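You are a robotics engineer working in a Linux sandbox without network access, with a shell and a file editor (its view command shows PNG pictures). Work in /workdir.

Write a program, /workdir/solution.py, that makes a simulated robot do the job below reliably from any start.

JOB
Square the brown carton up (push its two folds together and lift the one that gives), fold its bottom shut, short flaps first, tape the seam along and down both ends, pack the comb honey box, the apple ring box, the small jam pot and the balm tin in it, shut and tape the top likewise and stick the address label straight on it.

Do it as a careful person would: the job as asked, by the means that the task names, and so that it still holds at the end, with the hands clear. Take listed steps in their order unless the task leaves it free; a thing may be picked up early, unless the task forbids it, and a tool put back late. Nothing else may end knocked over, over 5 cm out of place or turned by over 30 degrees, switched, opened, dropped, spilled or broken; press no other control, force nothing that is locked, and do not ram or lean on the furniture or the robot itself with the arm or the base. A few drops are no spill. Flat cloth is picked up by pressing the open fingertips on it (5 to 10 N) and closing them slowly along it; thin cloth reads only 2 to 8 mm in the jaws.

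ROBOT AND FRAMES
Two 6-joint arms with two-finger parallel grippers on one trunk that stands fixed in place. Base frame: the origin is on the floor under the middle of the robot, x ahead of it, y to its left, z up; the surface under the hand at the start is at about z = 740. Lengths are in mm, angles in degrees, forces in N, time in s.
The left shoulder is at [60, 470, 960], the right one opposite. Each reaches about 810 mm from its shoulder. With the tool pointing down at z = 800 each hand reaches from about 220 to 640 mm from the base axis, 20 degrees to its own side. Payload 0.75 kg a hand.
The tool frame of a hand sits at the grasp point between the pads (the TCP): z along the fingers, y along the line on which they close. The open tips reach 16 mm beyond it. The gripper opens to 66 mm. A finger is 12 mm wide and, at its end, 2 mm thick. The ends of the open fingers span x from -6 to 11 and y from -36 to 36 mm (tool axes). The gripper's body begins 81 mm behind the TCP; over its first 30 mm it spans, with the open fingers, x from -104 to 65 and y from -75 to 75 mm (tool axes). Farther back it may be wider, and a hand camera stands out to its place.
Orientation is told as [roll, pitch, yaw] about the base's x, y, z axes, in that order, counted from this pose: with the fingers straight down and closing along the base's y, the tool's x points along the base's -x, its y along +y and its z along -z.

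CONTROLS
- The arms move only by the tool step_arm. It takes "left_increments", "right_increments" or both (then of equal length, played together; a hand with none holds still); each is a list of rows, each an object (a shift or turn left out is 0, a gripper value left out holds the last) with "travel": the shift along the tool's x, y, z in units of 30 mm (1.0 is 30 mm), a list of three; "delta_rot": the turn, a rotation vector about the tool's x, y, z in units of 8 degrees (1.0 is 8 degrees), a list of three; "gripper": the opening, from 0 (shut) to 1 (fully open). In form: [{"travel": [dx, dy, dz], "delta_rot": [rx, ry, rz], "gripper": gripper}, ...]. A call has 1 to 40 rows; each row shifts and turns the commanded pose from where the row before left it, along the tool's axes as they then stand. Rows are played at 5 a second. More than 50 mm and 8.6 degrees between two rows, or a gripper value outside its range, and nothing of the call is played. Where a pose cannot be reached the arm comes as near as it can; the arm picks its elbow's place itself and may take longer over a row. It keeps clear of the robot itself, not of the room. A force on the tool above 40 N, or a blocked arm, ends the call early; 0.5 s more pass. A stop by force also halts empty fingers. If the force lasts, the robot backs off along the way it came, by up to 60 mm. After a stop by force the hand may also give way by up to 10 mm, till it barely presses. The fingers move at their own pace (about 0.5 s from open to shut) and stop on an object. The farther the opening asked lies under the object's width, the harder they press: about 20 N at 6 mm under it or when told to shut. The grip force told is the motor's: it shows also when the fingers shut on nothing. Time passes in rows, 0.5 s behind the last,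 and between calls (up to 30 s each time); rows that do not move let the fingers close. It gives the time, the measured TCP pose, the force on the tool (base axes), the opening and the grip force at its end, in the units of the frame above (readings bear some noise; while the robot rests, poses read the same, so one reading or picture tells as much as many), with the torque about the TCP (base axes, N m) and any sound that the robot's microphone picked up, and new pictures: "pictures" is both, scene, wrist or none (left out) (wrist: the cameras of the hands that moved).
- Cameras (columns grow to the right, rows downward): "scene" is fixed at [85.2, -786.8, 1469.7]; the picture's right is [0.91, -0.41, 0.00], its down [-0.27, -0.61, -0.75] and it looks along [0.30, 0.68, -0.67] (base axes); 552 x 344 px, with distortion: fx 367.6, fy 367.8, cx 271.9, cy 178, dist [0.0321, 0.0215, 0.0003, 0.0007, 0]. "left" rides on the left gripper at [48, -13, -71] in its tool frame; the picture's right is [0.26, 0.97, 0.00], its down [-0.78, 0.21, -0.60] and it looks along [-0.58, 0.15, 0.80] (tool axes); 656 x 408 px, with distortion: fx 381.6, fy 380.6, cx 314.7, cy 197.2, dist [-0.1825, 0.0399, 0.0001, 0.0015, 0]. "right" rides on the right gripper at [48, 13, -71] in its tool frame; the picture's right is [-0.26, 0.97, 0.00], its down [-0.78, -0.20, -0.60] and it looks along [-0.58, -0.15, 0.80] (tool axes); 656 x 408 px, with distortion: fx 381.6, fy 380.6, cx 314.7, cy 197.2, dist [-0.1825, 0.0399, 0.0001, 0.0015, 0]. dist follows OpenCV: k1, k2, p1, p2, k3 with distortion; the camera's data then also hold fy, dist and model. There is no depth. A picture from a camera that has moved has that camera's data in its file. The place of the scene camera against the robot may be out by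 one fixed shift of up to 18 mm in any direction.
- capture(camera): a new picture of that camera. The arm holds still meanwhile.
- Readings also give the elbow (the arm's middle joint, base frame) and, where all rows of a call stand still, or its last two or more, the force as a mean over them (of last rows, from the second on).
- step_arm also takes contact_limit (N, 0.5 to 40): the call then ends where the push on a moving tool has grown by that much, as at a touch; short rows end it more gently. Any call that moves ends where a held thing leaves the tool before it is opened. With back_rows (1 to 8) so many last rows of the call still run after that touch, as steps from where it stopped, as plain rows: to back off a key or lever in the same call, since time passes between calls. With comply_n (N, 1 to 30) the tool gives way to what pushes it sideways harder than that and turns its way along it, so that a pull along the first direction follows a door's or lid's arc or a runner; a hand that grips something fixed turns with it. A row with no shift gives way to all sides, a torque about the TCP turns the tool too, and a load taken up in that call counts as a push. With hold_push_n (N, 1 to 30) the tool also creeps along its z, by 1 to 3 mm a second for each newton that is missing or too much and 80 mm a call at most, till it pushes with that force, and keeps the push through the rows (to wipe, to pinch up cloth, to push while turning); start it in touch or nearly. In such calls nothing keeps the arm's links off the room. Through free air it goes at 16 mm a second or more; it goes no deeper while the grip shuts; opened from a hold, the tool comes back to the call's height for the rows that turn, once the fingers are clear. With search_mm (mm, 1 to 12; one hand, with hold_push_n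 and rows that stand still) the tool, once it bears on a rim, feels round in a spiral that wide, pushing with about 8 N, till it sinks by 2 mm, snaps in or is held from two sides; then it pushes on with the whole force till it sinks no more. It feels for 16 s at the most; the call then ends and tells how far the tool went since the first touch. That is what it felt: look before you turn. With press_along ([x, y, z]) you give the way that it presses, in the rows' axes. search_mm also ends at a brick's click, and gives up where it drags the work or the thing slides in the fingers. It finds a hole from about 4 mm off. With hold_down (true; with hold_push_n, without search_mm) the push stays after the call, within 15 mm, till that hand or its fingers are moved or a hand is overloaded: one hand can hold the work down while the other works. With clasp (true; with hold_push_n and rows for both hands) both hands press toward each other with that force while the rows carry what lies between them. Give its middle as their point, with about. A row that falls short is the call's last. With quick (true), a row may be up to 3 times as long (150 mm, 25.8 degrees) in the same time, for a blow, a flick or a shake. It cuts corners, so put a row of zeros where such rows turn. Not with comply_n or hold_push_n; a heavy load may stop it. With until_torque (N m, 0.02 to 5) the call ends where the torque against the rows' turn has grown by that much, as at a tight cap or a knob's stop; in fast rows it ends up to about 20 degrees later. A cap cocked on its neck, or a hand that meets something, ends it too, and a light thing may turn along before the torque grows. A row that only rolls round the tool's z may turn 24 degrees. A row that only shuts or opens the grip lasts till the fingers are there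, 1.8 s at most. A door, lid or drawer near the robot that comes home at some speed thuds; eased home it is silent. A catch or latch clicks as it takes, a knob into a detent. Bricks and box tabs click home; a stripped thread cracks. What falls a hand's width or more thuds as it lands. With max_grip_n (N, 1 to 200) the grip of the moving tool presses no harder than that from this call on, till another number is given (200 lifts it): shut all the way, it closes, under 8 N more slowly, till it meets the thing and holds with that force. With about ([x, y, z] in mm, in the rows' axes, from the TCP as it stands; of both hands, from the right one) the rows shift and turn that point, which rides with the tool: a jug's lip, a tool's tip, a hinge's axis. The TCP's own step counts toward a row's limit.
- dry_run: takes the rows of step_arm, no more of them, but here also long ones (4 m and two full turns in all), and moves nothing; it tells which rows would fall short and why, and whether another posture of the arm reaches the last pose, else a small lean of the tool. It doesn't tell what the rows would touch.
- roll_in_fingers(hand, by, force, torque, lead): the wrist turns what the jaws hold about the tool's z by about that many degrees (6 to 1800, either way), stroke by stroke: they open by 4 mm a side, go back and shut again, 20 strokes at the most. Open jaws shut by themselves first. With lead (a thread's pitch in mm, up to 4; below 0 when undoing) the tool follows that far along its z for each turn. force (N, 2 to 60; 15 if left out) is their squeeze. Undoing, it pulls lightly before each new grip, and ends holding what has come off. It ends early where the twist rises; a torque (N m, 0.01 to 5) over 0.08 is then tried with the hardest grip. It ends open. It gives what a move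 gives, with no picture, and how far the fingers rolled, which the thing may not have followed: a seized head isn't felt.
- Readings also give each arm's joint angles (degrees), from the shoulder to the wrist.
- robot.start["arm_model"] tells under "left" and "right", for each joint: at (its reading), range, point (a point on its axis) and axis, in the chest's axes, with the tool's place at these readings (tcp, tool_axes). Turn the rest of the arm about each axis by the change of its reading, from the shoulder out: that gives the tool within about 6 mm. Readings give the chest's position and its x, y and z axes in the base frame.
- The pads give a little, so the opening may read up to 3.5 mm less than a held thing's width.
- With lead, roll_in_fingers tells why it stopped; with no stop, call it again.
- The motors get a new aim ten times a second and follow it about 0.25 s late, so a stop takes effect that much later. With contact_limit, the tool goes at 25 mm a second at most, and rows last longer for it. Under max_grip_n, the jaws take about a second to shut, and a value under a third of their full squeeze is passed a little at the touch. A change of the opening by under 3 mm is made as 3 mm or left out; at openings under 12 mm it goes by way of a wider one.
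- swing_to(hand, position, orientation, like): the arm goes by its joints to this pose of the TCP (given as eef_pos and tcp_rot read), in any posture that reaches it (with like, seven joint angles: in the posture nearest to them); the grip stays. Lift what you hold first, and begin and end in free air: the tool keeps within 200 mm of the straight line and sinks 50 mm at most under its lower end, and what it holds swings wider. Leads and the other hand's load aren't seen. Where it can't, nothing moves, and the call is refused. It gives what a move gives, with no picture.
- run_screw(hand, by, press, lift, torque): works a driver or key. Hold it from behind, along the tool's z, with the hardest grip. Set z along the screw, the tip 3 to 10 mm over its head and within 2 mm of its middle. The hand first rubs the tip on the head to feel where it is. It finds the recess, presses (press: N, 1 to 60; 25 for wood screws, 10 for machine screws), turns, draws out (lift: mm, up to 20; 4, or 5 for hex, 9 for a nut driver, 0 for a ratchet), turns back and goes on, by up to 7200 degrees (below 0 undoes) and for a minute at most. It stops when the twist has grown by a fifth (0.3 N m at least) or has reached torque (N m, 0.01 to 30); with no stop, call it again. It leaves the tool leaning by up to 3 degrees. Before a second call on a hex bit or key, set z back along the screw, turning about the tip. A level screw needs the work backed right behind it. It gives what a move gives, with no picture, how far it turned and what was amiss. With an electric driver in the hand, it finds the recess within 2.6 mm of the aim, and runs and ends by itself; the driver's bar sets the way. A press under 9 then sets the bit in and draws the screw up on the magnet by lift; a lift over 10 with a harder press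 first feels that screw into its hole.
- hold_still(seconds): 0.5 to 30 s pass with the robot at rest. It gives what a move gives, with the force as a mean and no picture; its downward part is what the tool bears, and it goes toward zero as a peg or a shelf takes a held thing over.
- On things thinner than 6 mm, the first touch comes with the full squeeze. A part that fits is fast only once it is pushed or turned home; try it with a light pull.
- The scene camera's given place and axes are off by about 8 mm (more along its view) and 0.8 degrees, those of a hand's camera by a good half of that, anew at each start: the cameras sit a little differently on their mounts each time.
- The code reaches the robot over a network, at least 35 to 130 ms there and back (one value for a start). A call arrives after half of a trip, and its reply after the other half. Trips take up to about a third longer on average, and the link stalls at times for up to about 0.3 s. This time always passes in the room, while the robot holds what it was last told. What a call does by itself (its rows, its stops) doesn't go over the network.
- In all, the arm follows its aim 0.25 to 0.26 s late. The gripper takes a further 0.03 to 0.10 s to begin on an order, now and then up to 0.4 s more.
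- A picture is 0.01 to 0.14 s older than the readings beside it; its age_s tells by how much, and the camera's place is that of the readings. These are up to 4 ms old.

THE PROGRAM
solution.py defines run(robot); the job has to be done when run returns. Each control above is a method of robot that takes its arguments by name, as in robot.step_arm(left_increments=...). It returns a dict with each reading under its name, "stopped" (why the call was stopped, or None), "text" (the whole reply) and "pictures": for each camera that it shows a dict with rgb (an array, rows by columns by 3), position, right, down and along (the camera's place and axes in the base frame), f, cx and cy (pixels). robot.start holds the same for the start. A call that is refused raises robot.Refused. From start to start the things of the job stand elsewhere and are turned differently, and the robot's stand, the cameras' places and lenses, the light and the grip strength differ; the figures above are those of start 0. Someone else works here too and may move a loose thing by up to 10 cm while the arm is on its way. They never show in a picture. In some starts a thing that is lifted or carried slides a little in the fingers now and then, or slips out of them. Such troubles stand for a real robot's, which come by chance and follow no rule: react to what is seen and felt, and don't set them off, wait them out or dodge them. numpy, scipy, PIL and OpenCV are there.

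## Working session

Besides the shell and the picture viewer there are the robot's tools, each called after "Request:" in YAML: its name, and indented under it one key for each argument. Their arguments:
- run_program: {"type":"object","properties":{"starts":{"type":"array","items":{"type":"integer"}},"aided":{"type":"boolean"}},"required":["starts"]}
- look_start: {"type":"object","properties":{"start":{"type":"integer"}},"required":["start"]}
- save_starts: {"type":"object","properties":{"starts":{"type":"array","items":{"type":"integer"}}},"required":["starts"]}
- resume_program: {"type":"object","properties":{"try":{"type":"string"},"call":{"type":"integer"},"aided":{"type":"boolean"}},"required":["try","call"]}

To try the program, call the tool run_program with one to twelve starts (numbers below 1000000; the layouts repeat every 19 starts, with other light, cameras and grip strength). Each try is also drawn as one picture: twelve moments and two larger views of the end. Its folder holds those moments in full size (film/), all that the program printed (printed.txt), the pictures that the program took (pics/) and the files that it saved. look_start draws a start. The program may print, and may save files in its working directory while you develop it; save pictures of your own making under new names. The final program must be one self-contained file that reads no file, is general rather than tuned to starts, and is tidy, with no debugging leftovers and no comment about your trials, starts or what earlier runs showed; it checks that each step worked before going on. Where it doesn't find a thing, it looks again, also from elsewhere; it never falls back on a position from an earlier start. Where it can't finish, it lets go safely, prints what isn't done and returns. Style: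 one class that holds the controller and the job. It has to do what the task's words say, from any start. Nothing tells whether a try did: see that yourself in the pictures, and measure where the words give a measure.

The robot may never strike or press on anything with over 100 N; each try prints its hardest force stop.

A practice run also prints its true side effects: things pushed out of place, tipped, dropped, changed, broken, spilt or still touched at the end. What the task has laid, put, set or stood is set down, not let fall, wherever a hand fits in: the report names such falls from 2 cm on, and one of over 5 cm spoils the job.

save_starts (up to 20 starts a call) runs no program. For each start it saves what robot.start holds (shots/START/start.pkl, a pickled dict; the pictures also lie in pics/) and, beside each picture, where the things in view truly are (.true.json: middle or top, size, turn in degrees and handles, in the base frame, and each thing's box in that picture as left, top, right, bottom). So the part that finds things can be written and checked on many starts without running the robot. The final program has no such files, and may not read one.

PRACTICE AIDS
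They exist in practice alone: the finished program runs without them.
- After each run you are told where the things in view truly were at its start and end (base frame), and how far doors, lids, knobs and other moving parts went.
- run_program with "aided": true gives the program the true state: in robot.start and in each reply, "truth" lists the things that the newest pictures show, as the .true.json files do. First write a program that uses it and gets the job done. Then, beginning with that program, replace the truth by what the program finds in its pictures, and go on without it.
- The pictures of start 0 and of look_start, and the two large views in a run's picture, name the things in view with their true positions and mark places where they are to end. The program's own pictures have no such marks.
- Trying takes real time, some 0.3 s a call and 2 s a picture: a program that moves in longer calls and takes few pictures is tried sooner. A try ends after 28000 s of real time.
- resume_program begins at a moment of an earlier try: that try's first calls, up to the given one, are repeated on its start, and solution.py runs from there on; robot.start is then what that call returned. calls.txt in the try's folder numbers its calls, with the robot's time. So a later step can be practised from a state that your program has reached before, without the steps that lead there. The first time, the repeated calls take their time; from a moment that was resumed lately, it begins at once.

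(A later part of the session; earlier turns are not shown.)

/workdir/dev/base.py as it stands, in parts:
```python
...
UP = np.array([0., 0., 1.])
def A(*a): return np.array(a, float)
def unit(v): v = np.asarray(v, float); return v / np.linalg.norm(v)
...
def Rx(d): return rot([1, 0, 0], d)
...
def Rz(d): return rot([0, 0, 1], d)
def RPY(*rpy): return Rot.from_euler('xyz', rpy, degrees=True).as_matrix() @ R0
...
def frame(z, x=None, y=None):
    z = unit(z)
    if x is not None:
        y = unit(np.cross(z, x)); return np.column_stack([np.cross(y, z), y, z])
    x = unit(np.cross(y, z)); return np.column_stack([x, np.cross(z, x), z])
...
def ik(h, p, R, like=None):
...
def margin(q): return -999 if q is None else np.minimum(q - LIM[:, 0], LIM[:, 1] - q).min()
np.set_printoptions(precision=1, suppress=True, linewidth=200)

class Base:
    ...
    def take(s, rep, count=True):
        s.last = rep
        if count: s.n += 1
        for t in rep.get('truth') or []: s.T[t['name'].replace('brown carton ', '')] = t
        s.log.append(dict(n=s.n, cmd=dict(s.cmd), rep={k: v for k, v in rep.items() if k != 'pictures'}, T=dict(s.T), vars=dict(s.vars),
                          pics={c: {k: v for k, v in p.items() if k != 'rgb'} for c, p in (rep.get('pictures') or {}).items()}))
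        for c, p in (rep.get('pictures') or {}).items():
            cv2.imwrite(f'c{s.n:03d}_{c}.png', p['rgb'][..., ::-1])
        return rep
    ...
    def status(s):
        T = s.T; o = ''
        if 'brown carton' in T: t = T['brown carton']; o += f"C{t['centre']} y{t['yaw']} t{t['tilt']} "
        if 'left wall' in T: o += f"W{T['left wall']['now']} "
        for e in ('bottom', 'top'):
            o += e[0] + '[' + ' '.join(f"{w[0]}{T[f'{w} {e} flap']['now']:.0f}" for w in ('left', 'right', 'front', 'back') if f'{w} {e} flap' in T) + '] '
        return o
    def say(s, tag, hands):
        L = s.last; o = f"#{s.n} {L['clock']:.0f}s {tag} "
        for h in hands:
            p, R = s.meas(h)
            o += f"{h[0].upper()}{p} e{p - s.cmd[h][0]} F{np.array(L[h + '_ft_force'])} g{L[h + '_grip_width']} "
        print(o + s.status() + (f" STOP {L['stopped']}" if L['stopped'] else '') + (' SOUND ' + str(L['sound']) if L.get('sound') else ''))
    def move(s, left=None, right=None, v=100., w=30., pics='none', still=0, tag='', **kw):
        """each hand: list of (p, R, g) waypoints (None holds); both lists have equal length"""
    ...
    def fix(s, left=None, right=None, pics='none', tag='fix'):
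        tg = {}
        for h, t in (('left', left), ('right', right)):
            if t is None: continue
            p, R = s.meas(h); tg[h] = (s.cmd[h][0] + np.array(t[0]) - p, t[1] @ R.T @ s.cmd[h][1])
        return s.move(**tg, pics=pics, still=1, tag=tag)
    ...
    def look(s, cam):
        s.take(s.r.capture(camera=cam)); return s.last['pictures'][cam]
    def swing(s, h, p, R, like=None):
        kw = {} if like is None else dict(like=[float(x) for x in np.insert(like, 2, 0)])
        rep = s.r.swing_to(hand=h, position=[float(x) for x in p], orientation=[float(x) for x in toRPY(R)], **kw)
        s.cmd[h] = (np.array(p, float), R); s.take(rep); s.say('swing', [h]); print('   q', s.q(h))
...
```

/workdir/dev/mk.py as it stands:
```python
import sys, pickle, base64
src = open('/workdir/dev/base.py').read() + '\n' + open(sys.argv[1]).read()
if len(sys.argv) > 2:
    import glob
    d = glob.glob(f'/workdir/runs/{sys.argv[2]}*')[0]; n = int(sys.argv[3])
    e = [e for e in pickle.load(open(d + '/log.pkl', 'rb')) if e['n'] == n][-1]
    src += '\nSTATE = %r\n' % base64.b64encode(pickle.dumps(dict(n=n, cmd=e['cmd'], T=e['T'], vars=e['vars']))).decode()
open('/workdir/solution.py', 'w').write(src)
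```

View /workdir/v/m.png

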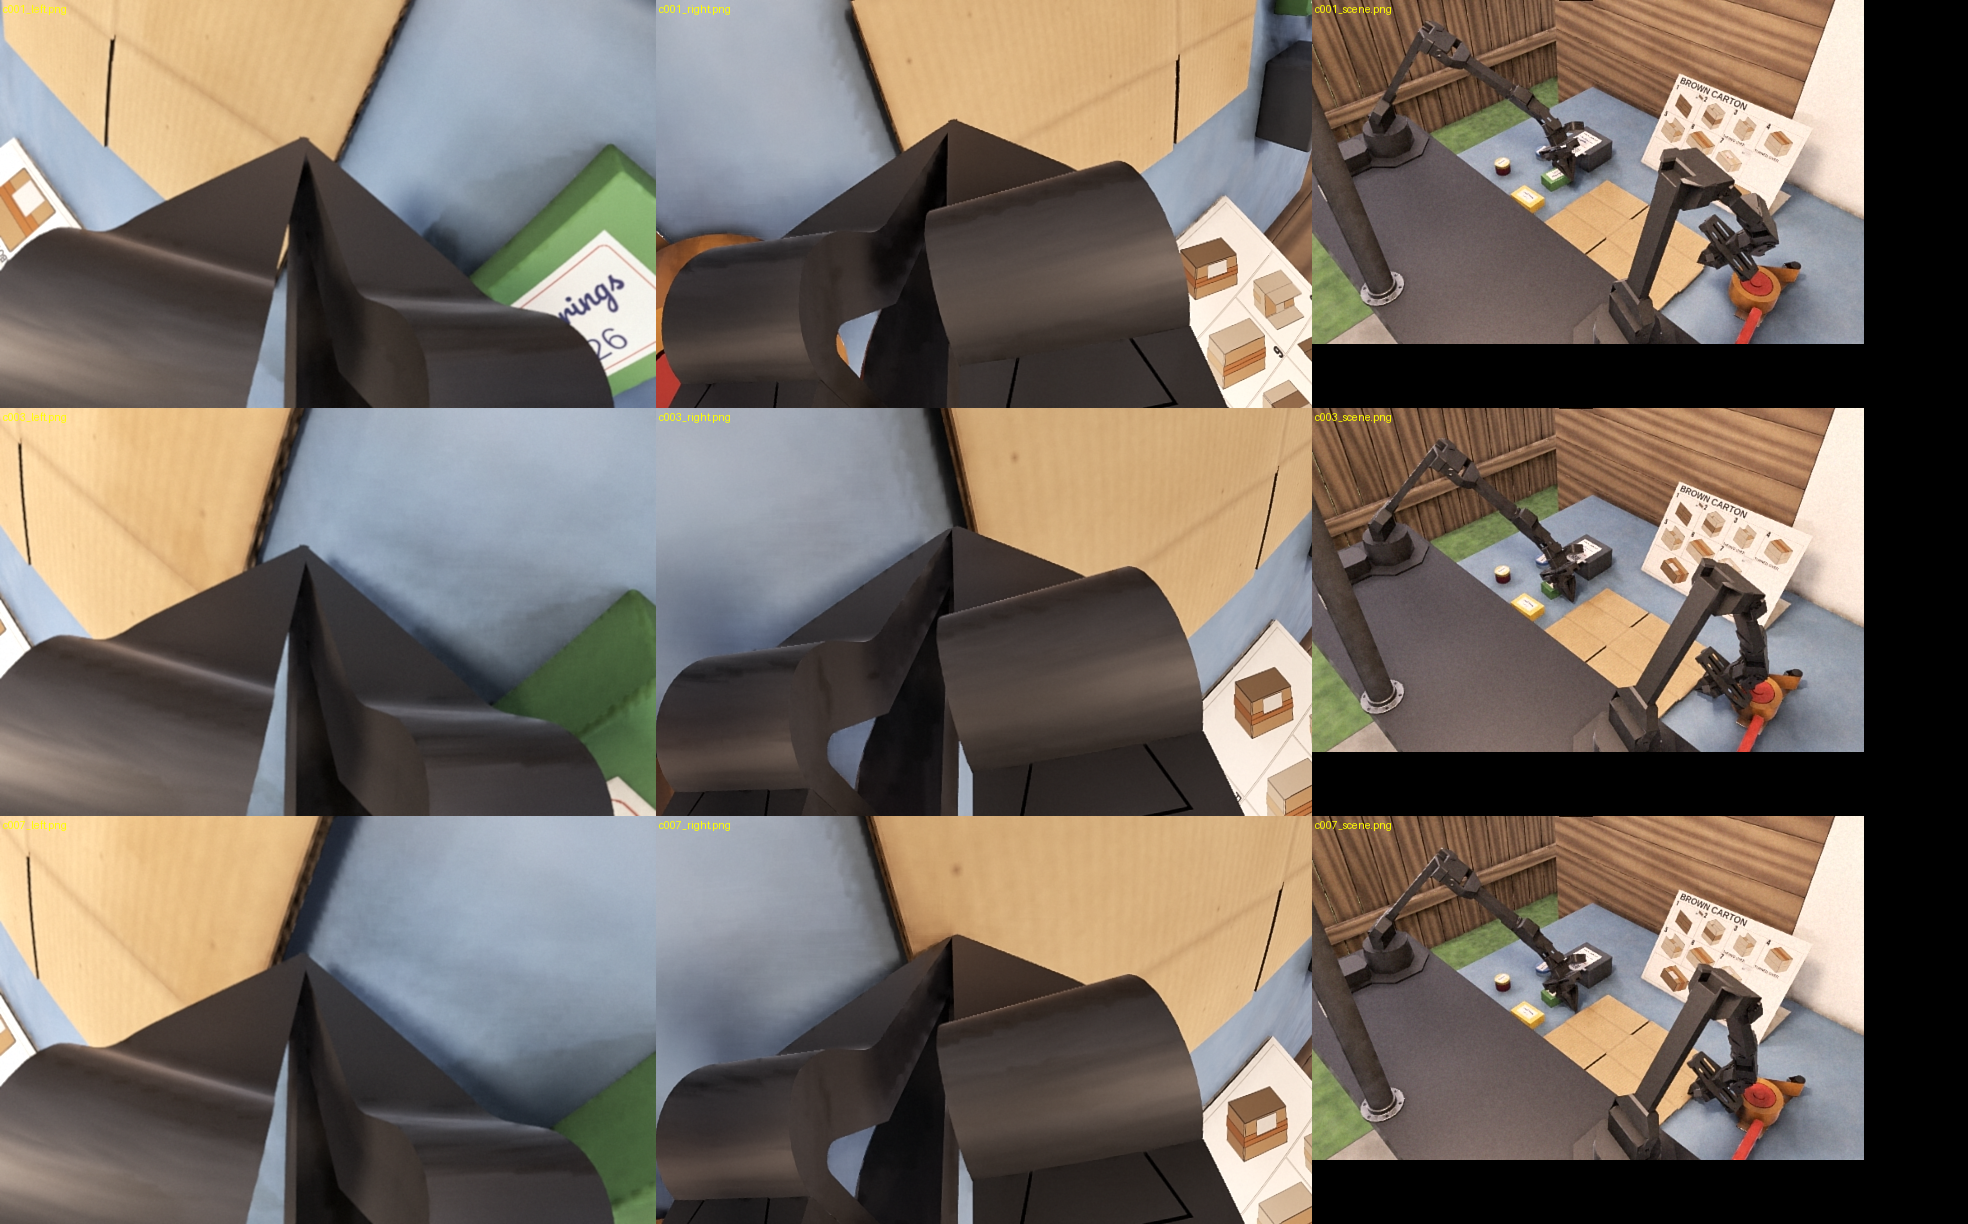

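```bash
cd /workdir && cat >> dev/base.py <<'EOF'
CAMP = {'left': A(48, -13, -71), 'right': A(48, 13, -71)}
def camR(h):
    s = 1 if h == 'left' else -1
    return frame(A(-.58, s * .15, .8), x=A(s * .26, .97, 0))
def view_pose(h, eye, target, like, off=0., rolls=range(0, 360, 10)):
    """tool pose that puts the hand camera at eye, looking at target"""
    best = None; d = unit(np.array(target, float) - eye)
    for a in rolls:
        C = frame(d, y=A(0.01, 0.02, 1)) @ Rz(a) @ Rx(-off); R = C @ camR(h).T; p = eye - R @ CAMP[h]
        for lk in (like, like * [1, 1, 1, 1, -1, 1]):
            q = ik(h, p, R, lk)
            if margin(q) < 8: continue
            low = min((p + R @ A(x, y, z))[2] for x, y, z in [(0, 36, 16), (0, -36, 16), (-104, 0, -81), (65, 0, -81), (0, 75, -81), (0, -75, -81), (-110, 0, -170), (0, 0, -230)])
            if low < 815: continue
            c = np.abs(q - like)[3:].sum() + (60 if q[4] < 0 else 0)
            if best is None or c < best[0]: best = (c, p, R, q)
    return best and best[1:]
def view(b, h, eye, target, off=0.):
    v = view_pose(h, np.array(eye, float), target, b.q(h), off)
    if v is None: print('  no view', eye); return
    try: b.swing(h, *v)
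    except b.r.Refused as e: print('  refused', e); return
    return b.look(h)
def startno():
    import os
    return int(os.getcwd().split('start')[-1].split('_')[0].split('/')[0])
EOF
cat > dev/e2.py <<'EOF'
def expA(b):
    P = A(400, -50, 950)
    b.move(left=(A(380, 200, 1000), RPY(0, 0, 0), 66))
    b.move(right=(P, RPY(0, 0, 0), 66))
    for yaw, g in ((0, 66), (0, 0), (90, 0), (90, 66), (140, 30), (-45, 0)):
        b.move(right=(P, RPY(0, 0, yaw), g), w=40, still=2)
        if yaw == 0 and g == 66: view(b, 'left', A(400, 190, 1010), P + A(0, 0, 60))
        else: b.look('left')
    b.move(right=(P + A(0, -100, 60), RPY(0, 0, 0), 66), w=40, still=2); b.look('left')
def expB(b):
    g = A(*b.T['brown carton']['centre']) * 0 + A(392, -576, 769); c = g + Rz(10) @ A(125, 0, 0)
    b.move(right=(A(400, -450, 1000), RPY(0, 0, 0), 66))
    for eye, t in ((g + A(0, 0, 300), g), (c + A(0, 0, 160), c), (c + A(-10, 120, 130), c), (c + A(-30, -120, 130), c), (c + A(70, 70, 140), c), (g + A(-60, -130, 150), g + A(-40, 0, 0)), (g + A(-90, 0, 170), g + A(-70, -20, 0))):
        view(b, 'right', eye, t)
def expC(b):
    hd = A(303, -609, 769); u = Rz(10) @ A(1, 0, 0); p = hd + u * 25; R = RPY(0, 0, 10)
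    b.move(right=(p + 150 * UP, R, 66), v=150, pics='wrist', still=1)
    b.move(right=(p + 40 * UP, R, 66), still=1); b.fix(right=(p + 40 * UP, R), pics='wrist')
    b.move(right=(b.cmd['right'][0] - 43 * UP,), v=50, still=1, pics='wrist')
    b.move(right=(None, None, 0), still=4, pics='wrist'); print(b.T.get('red tape gun'))
    b.move(right=(b.cmd['right'][0] + 150 * UP,), v=60, still=2, pics='both'); print(b.T.get('red tape gun'), b.last['text'])
    b.move(right=(A(330, -250, 950), RPY(0, 0, 40)), still=2, pics='both'); print(b.T.get('red tape gun'))
    t = A(330, -250, 950) + Rz(40) @ A(150, 0, 0)
    view(b, 'left', t + A(0, 250, 30), t); print(b.T.get('red tape gun'))
    view(b, 'left', t + A(30, 170, 170), t); print(b.T.get('red tape gun'))
def exp(b): {5: expA, 24: expB, 43: expC}[startno()](b)
EOF
python3 dev/mk.py dev/e2.py
```

```text
(no output)
```

Request:
run_program:
  starts: [5,24,43]
  aided: true

```text
start 5: the program crashed; ended at 7 s after 6 calls; force stops 0; side effects: none; picture: runs/005_start5/film.png
truly, at the start (base frame, mm): brown carton middle [358.0, -145.0, 742.0], turned -90.0 degrees; comb honey box middle [253.0, 70.0, 755.0], turned -87.0 degrees; brown carton inside top [313.0, -145.0, 828.0], turned -90.0 degrees; apple ring box middle [380.0, 79.0, 758.0], turned 174.0 degrees; small jam pot middle [292.0, 238.0, 759.0], turned 8.0 degrees; balm tin middle [435.0, 207.0, 753.0], turned -171.0 degrees; address label middle [503.0, 100.0, 815.0], turned -90.0 degrees; label feeder middle [529.0, 100.0, 777.0], turned -90.0 degrees; brown carton left wall middle [358.0, -110.0, 749.0], turned to 2.0 degrees (shut 90.0, open 0.0); brown carton left bottom flap middle [268.0, -110.0, 749.0], turned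 to 0.0 degrees (shut 90.0, open 0.0); brown carton front bottom flap middle [264.0, -145.0, 742.0], turned to 0.0 degrees (shut 90.0, open 0.0); brown carton left top flap middle [448.0, -110.0, 749.0], turned to 0.0 degrees (shut 90.0, open 0.0); brown carton back wall middle [358.0, -315.0, 752.0], turned to 178.0 degrees (shut 90.0, open 0.0); brown carton back bottom flap middle [264.0, -315.0, 752.0], turned to 0.0 degrees (shut 90.0, open 0.0); brown carton front top flap middle [452.0, -145.0, 742.0], turned to 0.0 degrees (shut 90.0, open 0.0); brown carton back top flap middle [452.0, -315.0, 752.0], turned to 0.0 degrees (shut 90.0, open 0.0)
truly, at the end (base frame, mm): brown carton middle [358.0, -145.0, 742.0], turned -90.0 degrees; comb honey box middle [253.0, 70.0, 755.0], turned -87.0 degrees; brown carton inside top [313.0, -145.0, 828.0], turned -90.0 degrees; apple ring box middle [380.0, 79.0, 758.0], turned 174.0 degrees; small jam pot middle [292.0, 238.0, 759.0], turned 8.0 degrees; balm tin middle [435.0, 207.0, 753.0], turned -171.0 degrees; address label middle [503.0, 100.0, 815.0], turned -90.0 degrees; brown carton left wall middle [358.0, -110.0, 749.0], turned to 2.0 degrees (shut 90.0, open 0.0); brown carton left top flap middle [448.0, -110.0, 749.0], turned to 0.0 degrees (shut 90.0, open 0.0); brown carton front top flap middle [452.0, -145.0, 742.0], turned to 0.0 degrees (shut 90.0, open 0.0); brown carton left bottom flap middle [268.0, -110.0, 749.0], turned to 0.0 degrees (shut 90.0, open 0.0); label feeder middle [529.0, 100.0, 777.0], turned -90.0 degrees; brown carton front bottom flap middle [264.0, -145.0, 742.0], turned to 0.0 degrees (shut 90.0, open 0.0); brown carton back wall middle [358.0, -315.0, 752.0], turned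 to 178.0 degrees (shut 90.0, open 0.0); brown carton back top flap middle [452.0, -315.0, 752.0], turned to 0.0 degrees (shut 90.0, open 0.0); brown carton back bottom flap middle [264.0, -315.0, 752.0], turned to 0.0 degrees (shut 90.0, open 0.0)
truly, parts that move: brown carton left wall turns from 90 (shut) to 0 (open) degrees: 2 at the start, 2 to 2 on the way, 2 at the end; brown carton left bottom flap turns from 90 (shut) to 0 (open) degrees: 0 at the start, 0 to 0 on the way, 0 at the end; brown carton front bottom flap turns from 90 (shut) to 0 (open) degrees: 0 at the start, 0 to 0 on the way, 0 at the end; brown carton left top flap turns from 90 (shut) to 0 (open) degrees: 0 at the start, 0 to 0 on the way, 0 at the end; brown carton back wall turns from 90 (shut) to 0 (open) degrees: 178 at the start, 178 to 178 on the way, 178 at the end; brown carton back bottom flap turns from 90 (shut) to 0 (open) degrees: 0 at the start, 0 to 0 on the way, 0 at the end; brown carton front top flap turns from 90 (shut) to 0 (open) degrees: 0 at the start, 0 to 0 on the way, 0 at the end; brown carton back top flap turns from 90 (shut) to 0 (open) degrees: 0 at the start, 0 to 0 on the way, 0 at the end
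#1 2s  L[380.9 197.7 992.8] e[ 0.9 -2.3 -7.2] F[ 9.3 -7.2  1.9] g66.0 C[358.0, -145.0, 742.0] y-90.0 t0 W2.0 b[l0 f0 b0] t[l0 f0 b0] 
#2 4s  R[400.  -51.1 951.5] e[ 0.  -1.1  1.5] F[-11.  -15.1  -4.6] g66.0 C[358.0, -145.0, 742.0] y-90.0 t0 W2.0 b[l0 f0 b0] t[l0 f0 b0] 
#3 5s  R[400.4 -50.  951.5] e[0.4 0.  1.5] F[-10.9 -13.7  -4. ] g66.0 C[358.0, -145.0, 742.0] y-90.0 t0 W2.0 b[l0 f0 b0] t[l0 f0 b0] 
  refused it found no way there; nothing moved
#4 7s  R[400.5 -49.8 951.6] e[0.5 0.2 1.6] F[-5.8 -8.8 -2.3] g0.0 C[358.0, -145.0, 742.0] y-90.0 t0 W2.0 b[l0 f0 b0] t[l0 f0 b0] 
Traceback (most recent call last):
  File "solution.py", line 131, in run
    try: exp(b)
         ~~~^^^
  File "solution.py", line 185, in exp
    def exp(b): {5: expA, 24: expB, 43: expC}[startno()](b)
                ~~~~~~~~~~~~~~~~~~~~~~~~~~~~~~~~~~~~~~~~^^^
  File "solution.py", line 165, in expA
    b.move(right=(P, RPY(0, 0, yaw), g), w=40, still=2)
    ~~~~~~^^^^^^^^^^^^^^^^^^^^^^^^^^^^^^^^^^^^^^^^^^^^^
  File "solution.py", line 98, in move
    q = s.q(h)
  File "solution.py", line 64, in q
    def q(s, h): return np.array(s.last[h + '_joint angles'])[[0, 1, 3, 4, 5, 6]]
                                 ~~~~~~^^^^^^^^^^^^^^^^^^^^^
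KeyError: 'right_joint angles'

start 24: the program crashed; ended at 5 s after 3 calls; force stops 0; side effects: none; picture: runs/005_start24/film.png
truly, at the start (base frame, mm): brown carton middle [358.0, -145.0, 742.0], turned -90.0 degrees; comb honey box middle [253.0, 70.0, 755.0], turned -87.0 degrees; brown carton inside top [313.0, -145.0, 828.0], turned -90.0 degrees; apple ring box middle [380.0, 79.0, 758.0], turned 174.0 degrees; small jam pot middle [292.0, 238.0, 759.0], turned 8.0 degrees; balm tin middle [435.0, 207.0, 753.0], turned -171.0 degrees; address label middle [503.0, 100.0, 815.0], turned -90.0 degrees; label feeder middle [529.0, 100.0, 777.0], turned -90.0 degrees; brown carton left bottom flap middle [268.0, -110.0, 749.0], turned to 0.0 degrees (shut 90.0, open 0.0); brown carton left wall middle [358.0, -110.0, 749.0], turned to 2.0 degrees (shut 90.0, open 0.0); brown carton front bottom flap middle [264.0, -145.0, 742.0], turned to 0.0 degrees (shut 90.0, open 0.0); brown carton back bottom flap middle [264.0, -315.0, 752.0], turned to 0.0 degrees (shut 90.0, open 0.0); brown carton back wall middle [358.0, -315.0, 752.0], turned to 178.0 degrees (shut 90.0, open 0.0); brown carton left top flap middle [448.0, -110.0, 749.0], turned to 0.0 degrees (shut 90.0, open 0.0); brown carton front top flap middle [452.0, -145.0, 742.0], turned to 0.0 degrees (shut 90.0, open 0.0); brown carton right bottom flap middle [268.0, -350.0, 745.0], turned to -0.0 degrees (shut 90.0, open 0.0)
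truly, at the end (base frame, mm): brown carton middle [358.0, -145.0, 742.0], turned -90.0 degrees; comb honey box middle [253.0, 70.0, 755.0], turned -87.0 degrees; brown carton inside top [313.0, -145.0, 828.0], turned -90.0 degrees; apple ring box middle [380.0, 79.0, 758.0], turned 174.0 degrees; small jam pot middle [292.0, 238.0, 759.0], turned 8.0 degrees; balm tin middle [435.0, 207.0, 753.0], turned -171.0 degrees; address label middle [503.0, 100.0, 815.0], turned -90.0 degrees; red tape gun middle [392.0, -576.0, 769.0], turned 10.0 degrees; label feeder middle [529.0, 100.0, 777.0], turned -90.0 degrees; brown carton right wall middle [358.0, -350.0, 745.0], turned to 2.0 degrees (shut 90.0, open 0.0); brown carton right top flap middle [448.0, -350.0, 745.0], turned to -0.0 degrees (shut 90.0, open 0.0); brown carton right bottom flap middle [268.0, -350.0, 745.0], turned to -0.0 degrees (shut 90.0, open 0.0); brown carton back wall middle [358.0, -315.0, 752.0], turned to 178.0 degrees (shut 90.0, open 0.0); brown carton back top flap middle [452.0, -315.0, 752.0], turned to 0.0 degrees (shut 90.0, open 0.0); brown carton left wall middle [358.0, -110.0, 749.0], turned to 2.0 degrees (shut 90.0, open 0.0); brown carton left bottom flap middle [268.0, -110.0, 749.0], turned to 0.0 degrees (shut 90.0, open 0.0)
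truly, parts that move: brown carton left bottom flap turns from 90 (shut) to 0 (open) degrees: 0 at the start, 0 to 0 on the way, 0 at the end; brown carton left wall turns from 90 (shut) to 0 (open) degrees: 2 at the start, 2 to 2 on the way, 2 at the end; brown carton front bottom flap turns from 90 (shut) to 0 (open) degrees: 0 at the start, 0 to 0 on the way, 0 at the end; brown carton back bottom flap turns from 90 (shut) to 0 (open) degrees: 0 at the start, 0 to 0 on the way, 0 at the end; brown carton back wall turns from 90 (shut) to 0 (open) degrees: 178 at the start, 178 to 178 on the way, 178 at the end; brown carton left top flap turns from 90 (shut) to 0 (open) degrees: 0 at the start, 0 to 0 on the way, 0 at the end; brown carton front top flap turns from 90 (shut) to 0 (open) degrees: 0 at the start, 0 to 0 on the way, 0 at the end; brown carton right bottom flap turns from 90 (shut) to 0 (open) degrees: -0 at the start, -0 to -0 on the way, -0 at the end
#1 4s  R[ 399.5 -448.3 1004.1] e[-0.5  1.7  4.1] F[1.7 0.1 5.5] g65.9 C[358.0, -145.0, 742.0] y-90.0 t0 W2.0 b[l0 r-0 f0 b0] t[l0 r-0 f0 b0] 
#2 5s swing R[ 387.1 -573.3  978.1] e[-2.3  1.5 -4.3] F[-11.7   4.7  -1.9] g65.9 C[358.0, -145.0, 742.0] y-90.0 t0 W2.0 b[l0 r-0 f0 b0] t[l0 r-0 f0 b0] 
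   q [-22.2  22.5  82.4   8.6 111.4   0.2]
Traceback (most recent call last):
  File "solution.py", line 131, in run
    try: exp(b)
         ~~~^^^
  File "solution.py", line 185, in exp
    def exp(b): {5: expA, 24: expB, 43: expC}[startno()](b)
                ~~~~~~~~~~~~~~~~~~~~~~~~~~~~~~~~~~~~~~~~^^^
  File "solution.py", line 173, in expB
    view(b, 'right', eye, t)
    ~~~~^^^^^^^^^^^^^^^^^^^^
  File "solution.py", line 151, in view
    v = view_pose(h, np.array(eye, float), target, b.q(h), off)
                                                   ~~~^^^
  File "solution.py", line 64, in q
    def q(s, h): return np.array(s.last[h + '_joint angles'])[[0, 1, 3, 4, 5, 6]]
                                 ~~~~~~^^^^^^^^^^^^^^^^^^^^^
KeyError: 'right_joint angles'

start 43: the program crashed; ended at 22 s after 9 calls; force stops 0; side effects: parcel gun is still touched; picture: runs/005_start43/film.png
truly, at the start (base frame, mm): brown carton middle [358.0, -145.0, 742.0], turned -90.0 degrees; comb honey box middle [253.0, 70.0, 755.0], turned -87.0 degrees; brown carton inside top [313.0, -145.0, 828.0], turned -90.0 degrees; apple ring box middle [380.0, 79.0, 758.0], turned 174.0 degrees; small jam pot middle [292.0, 238.0, 759.0], turned 8.0 degrees; balm tin middle [435.0, 207.0, 753.0], turned -171.0 degrees; address label middle [503.0, 100.0, 815.0], turned -90.0 degrees; label feeder middle [529.0, 100.0, 777.0], turned -90.0 degrees; brown carton left wall middle [358.0, -110.0, 749.0], turned to 2.0 degrees (shut 90.0, open 0.0); brown carton left bottom flap middle [268.0, -110.0, 749.0], turned to 0.0 degrees (shut 90.0, open 0.0); brown carton front bottom flap middle [264.0, -145.0, 742.0], turned to 0.0 degrees (shut 90.0, open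 0.0); brown carton left top flap middle [448.0, -110.0, 749.0], turned to 0.0 degrees (shut 90.0, open 0.0); brown carton front top flap middle [452.0, -145.0, 742.0], turned to 0.0 degrees (shut 90.0, open 0.0); brown carton back wall middle [358.0, -315.0, 752.0], turned to 178.0 degrees (shut 90.0, open 0.0); brown carton back bottom flap middle [264.0, -315.0, 752.0], turned to 0.0 degrees (shut 90.0, open 0.0); brown carton back top flap middle [452.0, -315.0, 752.0], turned to 0.0 degrees (shut 90.0, open 0.0)
truly, at the end (base frame, mm): brown carton inside top [223.0, -47.0, 830.0], turned -67.0 degrees; address label middle [503.0, 100.0, 815.0], turned -90.0 degrees; red tape gun middle [353.0, -210.0, 886.0], turned 35.0 degrees; brown carton back wall middle [330.0, -185.0, 751.0], turned to 178.0 degrees (shut 90.0, open 0.0); brown carton right bottom flap middle [261.0, -253.0, 743.0], turned to 0.0 degrees (shut 90.0, open 0.0); brown carton back bottom flap middle [244.0, -222.0, 751.0], turned to 0.0 degrees (shut 90.0, open 0.0); label feeder middle [529.0, 100.0, 777.0], turned -90.0 degrees; brown carton back top flap middle [416.0, -148.0, 750.0], turned to 0.4 degrees (shut 90.0, open 0.0); brown carton left top flap middle [332.0, 39.0, 751.0], turned to 0.0 degrees (shut 90.0, open 0.0); brown carton left wall middle [250.0, 4.0, 751.0], turned to 2.0 degrees (shut 90.0, open 0.0); brown carton front bottom flap middle [177.0, -66.0, 744.0], turned to -0.0 degrees (shut 90.0, open 0.0); brown carton left bottom flap middle [167.0, -32.0, 751.0], turned to 0.0 degrees (shut 90.0, open 0.0); leaflet middle [737.0, -250.0, 873.0], turned -90.0 degrees
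truly, parts that move: brown carton left wall turns from 90 (shut) to 0 (open) degrees: 2 at the start, 2 to 2 on the way, 2 at the end; brown carton left bottom flap turns from 90 (shut) to 0 (open) degrees: 0 at the start, 0 to 0 on the way, 0 at the end; brown carton front bottom flap turns from 90 (shut) to 0 (open) degrees: 0 at the start, 0 to 0 on the way, -0 at the end; brown carton left top flap turns from 90 (shut) to 0 (open) degrees: 0 at the start, 0 to 0 on the way, 0 at the end; brown carton front top flap turns from 90 (shut) to 0 (open) degrees: 0 at the start, 0 to 0 on the way, 0 at the end; brown carton back wall turns from 90 (shut) to 0 (open) degrees: 178 at the start, 178 to 178 on the way, 178 at the end; brown carton back bottom flap turns from 90 (shut) to 0 (open) degrees: 0 at the start, 0 to 0 on the way, 0 at the end; brown carton back top flap turns from 90 (shut) to 0 (open) degrees: 0 at the start, 0 to 0.4 on the way, 0.4 at the end
149.4, 952.2]
left_tcp_rot: [0.7, 0.7, 0.0]
left_ft_force: [-1.0, -0.2, -0.6]
left_mean force: [-0.34, 0.73, 0.0]
left_moment: [-0.03, 0.02, -0.01]
left_grip_width: 66.0
left_grasp_force: 0.1
left_joint angles: [44.1, 22.6, 0.0, 79.3, 0.1, 79.1, 44.1]
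left_elbow: [182.1, 351.1, 1213.9]
right_eef_pos: [318.6, -600.1, 899.9]
right_tcp_rot: [2.1, 2.3, 10.5]
right_ft_force: [0.2, 1.1, -11.2]
right_mean force: [0.04, 0.61, -10.73]
right_moment: [-0.15, 0.07, 0.0]
right_grip_width: 21.7
right_grasp_force: 32.9
right_joint angles: [-26.9, -2.1, 0.0, 125.0, 0.3, 60.3, -37.6]
right_elbow: [103.0, -492.0, 1262.1]
right joints allow a turn about the tool's z of: [210.0, -130.0]
chest position: [0.0, -0.1, 960.1]
chest axes: [[1.0, 0.0, 0.0], [0.0, 1.0, 0.0001], [0.0, -0.0001, 1.0]]
#7 20s  R[ 325.9 -252.4  949.1] e[-4.1 -2.4 -0.9] F[-7.7 -6.4 -6.7] g22.1 C[263.0, -29.0, 744.0] y-67.0 t1 W2.0 b[l0 r0 f-0 b0] t[l0 r-0 f0 b0] 
{'name': 'red tape gun', 'centre': [353.0, -211.0, 885.0], 'size': [307.0, 125.0, 58.0], 'yaw': 35.0, 'tilt': 59, 'foot_top_z': [733.0, 1037.0], 'handles': [[324.0, -251.0, 967.0]]}
#8 22s swing L[441.3  11.8 956.8] e[ -2.3   1.1 -10.4] F[-14.6   8.   -0.6] g66.0 C[263.0, -29.0, 744.0] y-67.0 t1 W2.0 b[l0 r0 f-0 b0] t[l0 r-0 f0 b0] 
   q [ 34.2  47.3  52.5  56.8  79.8 -57.9]
{'name': 'red tape gun', 'centre': [353.0, -210.0, 886.0], 'size': [307.0, 125.0, 58.0], 'yaw': 35.0, 'tilt': 59, 'foot_top_z': [734.0, 1038.0], 'handles': [[325.0, -251.0, 967.0]]}
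Traceback (most recent call last):
  File "solution.py", line 131, in run
    try: exp(b)
         ~~~^^^
  File "solution.py", line 185, in exp
    def exp(b): {5: expA, 24: expB, 43: expC}[startno()](b)
                ~~~~~~~~~~~~~~~~~~~~~~~~~~~~~~~~~~~~~~~~^^^
  File "solution.py", line 184, in expC
    view(b, 'left', t + A(30, 170, 170), t); print(b.T.get('red tape gun'))
    ~~~~^^^^^^^^^^^^^^^^^^^^^^^^^^^^^^^^^^^
  File "solution.py", line 151, in view
    v = view_pose(h, np.array(eye, float), target, b.q(h), off)
                                                   ~~~^^^
  File "solution.py", line 64, in q
    def q(s, h): return np.array(s.last[h + '_joint angles'])[[0, 1, 3, 4, 5, 6]]
                                 ~~~~~~^^^^^^^^^^^^^^^^^^^^^
KeyError: 'left_joint angles'
```

```bash
cd /workdir; for d in $(ls -d runs/* | tail -3); do echo $d; ls -l --time-style=full-iso $d/c000_left.png $d/log.pkl | cut -c30-; grep -E '^(#|  |\{|Trace|.*Error)' $d/printed.txt | cut -c1-130; done
```

```text
runs/005_start24
98 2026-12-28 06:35:23.246596503 +0000 runs/005_start24/c000_left.png
01 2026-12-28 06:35:37.922596957 +0000 runs/005_start24/log.pkl
#1 4s  R[ 399.5 -448.3 1004.1] e[-0.5  1.7  4.1] F[1.7 0.1 5.5] g65.9 C[358.0, -145.0, 742.0] y-90.0 t0 W2.0 b[l0 r-0 f0 b0] t[l0 
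#2 5s swing R[ 387.1 -573.3  978.1] e[-2.3  1.5 -4.3] F[-11.7   4.7  -1.9] g65.9 C[358.0, -145.0, 742.0] y-90.0 t0 W2.0 b[l0 r-0 f
   q [-22.2  22.5  82.4   8.6 111.4   0.2]
Traceback (most recent call last):
  File "solution.py", line 131, in run
    try: exp(b)
         ~~~^^^
  File "solution.py", line 185, in exp
    def exp(b): {5: expA, 24: expB, 43: expC}[startno()](b)
                ~~~~~~~~~~~~~~~~~~~~~~~~~~~~~~~~~~~~~~~~^^^
  File "solution.py", line 173, in expB
    view(b, 'right', eye, t)
    ~~~~^^^^^^^^^^^^^^^^^^^^
  File "solution.py", line 151, in view
    v = view_pose(h, np.array(eye, float), target, b.q(h), off)
                                                   ~~~^^^
  File "solution.py", line 64, in q
    def q(s, h): return np.array(s.last[h + '_joint angles'])[[0, 1, 3, 4, 5, 6]]
                                 ~~~~~~^^^^^^^^^^^^^^^^^^^^^
KeyError: 'right_joint angles'
runs/005_start43
63 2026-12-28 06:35:18.110596344 +0000 runs/005_start43/c000_left.png
46 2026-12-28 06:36:43.986599000 +0000 runs/005_start43/log.pkl
#1 4s  R[ 324.1 -599.3  916.6] e[-3.5  5.4 -2.4] F[-7.7  3.1 -0.8] g66.0 C[358.0, -145.0, 742.0] y-90.0 t0 W2.0 b[l0 r-0 f0 b0] t[
#2 6s  R[ 330.6 -602.7  811.1] e[3.  2.  2.1] F[ 2.3 -1.   4.6] g66.0 C[358.0, -145.0, 742.0] y-90.0 t0 W2.0 b[l0 r-0 f0 b0] t[l0 
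#3 7s fix R[ 327.8 -603.1  809. ] e[3.2 3.5 2.1] F[1.3 0.  4.1] g66.0 C[358.0, -145.0, 742.0] y-90.0 t0 W2.0 b[l0 r-0 f0 b0] t[l0 
#4 9s  R[ 328.1 -603.1  766.3] e[3.5 3.5 2.4] F[ 3.2 -1.5  4.8] g66.0 C[358.0, -145.0, 742.0] y-90.0 t0 W2.0 b[l0 r-0 f0 b0] t[l0 
#5 11s  R[ 327.8 -603.   765.6] e[3.2 3.6 1.7] F[ 0.4 -0.4  6.8] g22.2 C[358.0, -145.0, 742.0] y-90.0 t0 W2.0 b[l0 r-0 f0 b0] t[l0
{'name': 'red tape gun', 'centre': [392.0, -575.0, 769.0], 'size': [307.0, 125.0, 58.0], 'yaw': 10.0, 'tilt': 0, 'foot_top_z': [74
#6 15s  R[ 318.6 -600.1  899.9] e[ -6.    6.5 -14. ] F[  0.2   1.1 -11.2] g21.7 C[358.0, -145.0, 742.0] y-90.0 t0 W2.0 b[l0 r-0 f0
{'name': 'red tape gun', 'centre': [372.0, -574.0, 855.0], 'size': [307.0, 125.0, 58.0], 'yaw': 12.0, 'tilt': 40, 'foot_top_z': [7
#7 20s  R[ 325.9 -252.4  949.1] e[-4.1 -2.4 -0.9] F[-7.7 -6.4 -6.7] g22.1 C[263.0, -29.0, 744.0] y-67.0 t1 W2.0 b[l0 r0 f-0 b0] t[
{'name': 'red tape gun', 'centre': [353.0, -211.0, 885.0], 'size': [307.0, 125.0, 58.0], 'yaw': 35.0, 'tilt': 59, 'foot_top_z': [7
#8 22s swing L[441.3  11.8 956.8] e[ -2.3   1.1 -10.4] F[-14.6   8.   -0.6] g66.0 C[263.0, -29.0, 744.0] y-67.0 t1 W2.0 b[l0 r0 f-
   q [ 34.2  47.3  52.5  56.8  79.8 -57.9]
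{'name': 'red tape gun', 'centre': [353.0, -210.0, 886.0], 'size': [307.0, 125.0, 58.0], 'yaw': 35.0, 'tilt': 59, 'foot_top_z': [7
Traceback (most recent call last):
  File "solution.py", line 131, in run
    try: exp(b)
         ~~~^^^
  File "solution.py", line 185, in exp
    def exp(b): {5: expA, 24: expB, 43: expC}[startno()](b)
                ~~~~~~~~~~~~~~~~~~~~~~~~~~~~~~~~~~~~~~~~^^^
  File "solution.py", line 184, in expC
    view(b, 'left', t + A(30, 170, 170), t); print(b.T.get('red tape gun'))
    ~~~~^^^^^^^^^^^^^^^^^^^^^^^^^^^^^^^^^^^
  File "solution.py", line 151, in view
    v = view_pose(h, np.array(eye, float), target, b.q(h), off)
                                                   ~~~^^^
  File "solution.py", line 64, in q
    def q(s, h): return np.array(s.last[h + '_joint angles'])[[0, 1, 3, 4, 5, 6]]
                                 ~~~~~~^^^^^^^^^^^^^^^^^^^^^
KeyError: 'left_joint angles'
runs/005_start5
23 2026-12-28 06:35:20.450596417 +0000 runs/005_start5/c000_left.png
57 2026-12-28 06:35:40.739419992 +0000 runs/005_start5/log.pkl
#1 2s  L[380.9 197.7 992.8] e[ 0.9 -2.3 -7.2] F[ 9.3 -7.2  1.9] g66.0 C[358.0, -145.0, 742.0] y-90.0 t0 W2.0 b[l0 f0 b0] t[l0 f0 b
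#2 4s  R[400.  -51.1 951.5] e[ 0.  -1.1  1.5] F[-11.  -15.1  -4.6] g66.0 C[358.0, -145.0, 742.0] y-90.0 t0 W2.0 b[l0 f0 b0] t[l0 f
#3 5s  R[400.4 -50.  951.5] e[0.4 0.  1.5] F[-10.9 -13.7  -4. ] g66.0 C[358.0, -145.0, 742.0] y-90.0 t0 W2.0 b[l0 f0 b0] t[l0 f0 b
  refused it found no way there; nothing moved
#4 7s  R[400.5 -49.8 951.6] e[0.5 0.2 1.6] F[-5.8 -8.8 -2.3] g0.0 C[358.0, -145.0, 742.0] y-90.0 t0 W2.0 b[l0 f0 b0] t[l0 f0 b0] 
Traceback (most recent call last):
  File "solution.py", line 131, in run
    try: exp(b)
         ~~~^^^
  File "solution.py", line 185, in exp
    def exp(b): {5: expA, 24: expB, 43: expC}[startno()](b)
                ~~~~~~~~~~~~~~~~~~~~~~~~~~~~~~~~~~~~~~~~^^^
  File "solution.py", line 165, in expA
    b.move(right=(P, RPY(0, 0, yaw), g), w=40, still=2)
    ~~~~~~^^^^^^^^^^^^^^^^^^^^^^^^^^^^^^^^^^^^^^^^^^^^^
  File "solution.py", line 98, in move
    q = s.q(h)
  File "solution.py", line 64, in q
    def q(s, h): return np.array(s.last[h + '_joint angles'])[[0, 1, 3, 4, 5, 6]]
                                 ~~~~~~^^^^^^^^^^^^^^^^^^^^^
KeyError: 'right_joint angles'
```

```bash
cd /workdir && python3 - <<'EOF'
s=open('dev/base.py').read()
s=s.replace("""        s.last = rep
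        if count: s.n += 1""","""        s.last = {**s.last, **rep, 'sound': rep.get('sound')}
        if count: s.n += 1""")
s=s.replace("""np.set_printoptions""","""def print(*a):
    with open('out.txt', 'a') as f: f.write(' '.join(str(x) for x in a) + '\\n')
np.set_printoptions""")
s=s.replace("""    try: exp(b)
    finally""","""    try: exp(b)
    except Exception:
        import traceback; print(traceback.format_exc()[-900:])
    finally""")
s=s.replace("""        for e in ('bottom', 'top'):
            o +=""","""        if 'red tape gun' in T and s.vars.get('gun'): t = T['red tape gun']; o += f"G{t['centre']} y{t['yaw']} t{t['tilt']} h{t['handles'][0]} "
        for e in s.vars.get('ends', ()):
            o +=""")
s=s.replace("""print(o + s.status() + (f" STOP {L['stopped']}" if""","""print((o + s.status()).replace('.0,', ',').replace('.0]', ']').replace('  ', ' ') + (f" STOP {L['stopped'][:110]}" if""")
open('dev/base.py','w').write(s)
s=open('dev/e2.py').read()
s=s.replace("view(b, 'left', A(400, 190, 1010), P + A(0, 0, 60))","view(b, 'left', A(400, 270, 1010), P + A(0, 0, 70)) or view(b, 'left', A(380, 320, 1010), P + A(0, 0, 70))").replace("P = A(400, -50, 950)","P = A(400, -100, 950)")
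a=s.index('def expC'); e=s.index('def exp(b)')
s=s[:a]+'''def expC(b):
    b.vars['gun'] = 1
    hd = A(303, -609, 769); u = Rz(10) @ A(1, 0, 0); p = hd + u * 15; R = RPY(0, 0, 10)
    b.move(right=(p + 45 * UP, R, 66), left=(A(380, 150, 1050),), v=150, still=1, pics='wrist')
    b.move(right=(b.cmd['right'][0] - 50 * UP,), v=50, still=1)
    b.move(right=(None, None, 0), still=3)
    piv = p + u * 215 - 29 * UP
    b.move(right=[(piv + 217 * (-u * np.cos(np.radians(a)) + UP * np.sin(np.radians(a))),) for a in (20, 35, 50, 65, 80)], v=100, still=1, pics='both')
    b.move(right=(b.cmd['right'][0] + 80 * UP,), v=60, still=2, pics='wrist')
    b.move(right=(A(400, -200, 1060), RPY(0, 0, 0)), still=2, pics='both')
    t = A(400, -200, 900)
    view(b, 'left', t + A(-100, 280, 80), t)
    b.move(right=(None, RPY(0, 0, 90)), w=45, still=2); b.look('left')
    b.move(right=(None, RPY(0, 0, 140)), w=45, still=2); b.look('left')
'''+s[e:]
open('dev/e2.py','w').write(s)
EOF
python3 dev/mk.py dev/e2.py
```

```text
(no output)
```

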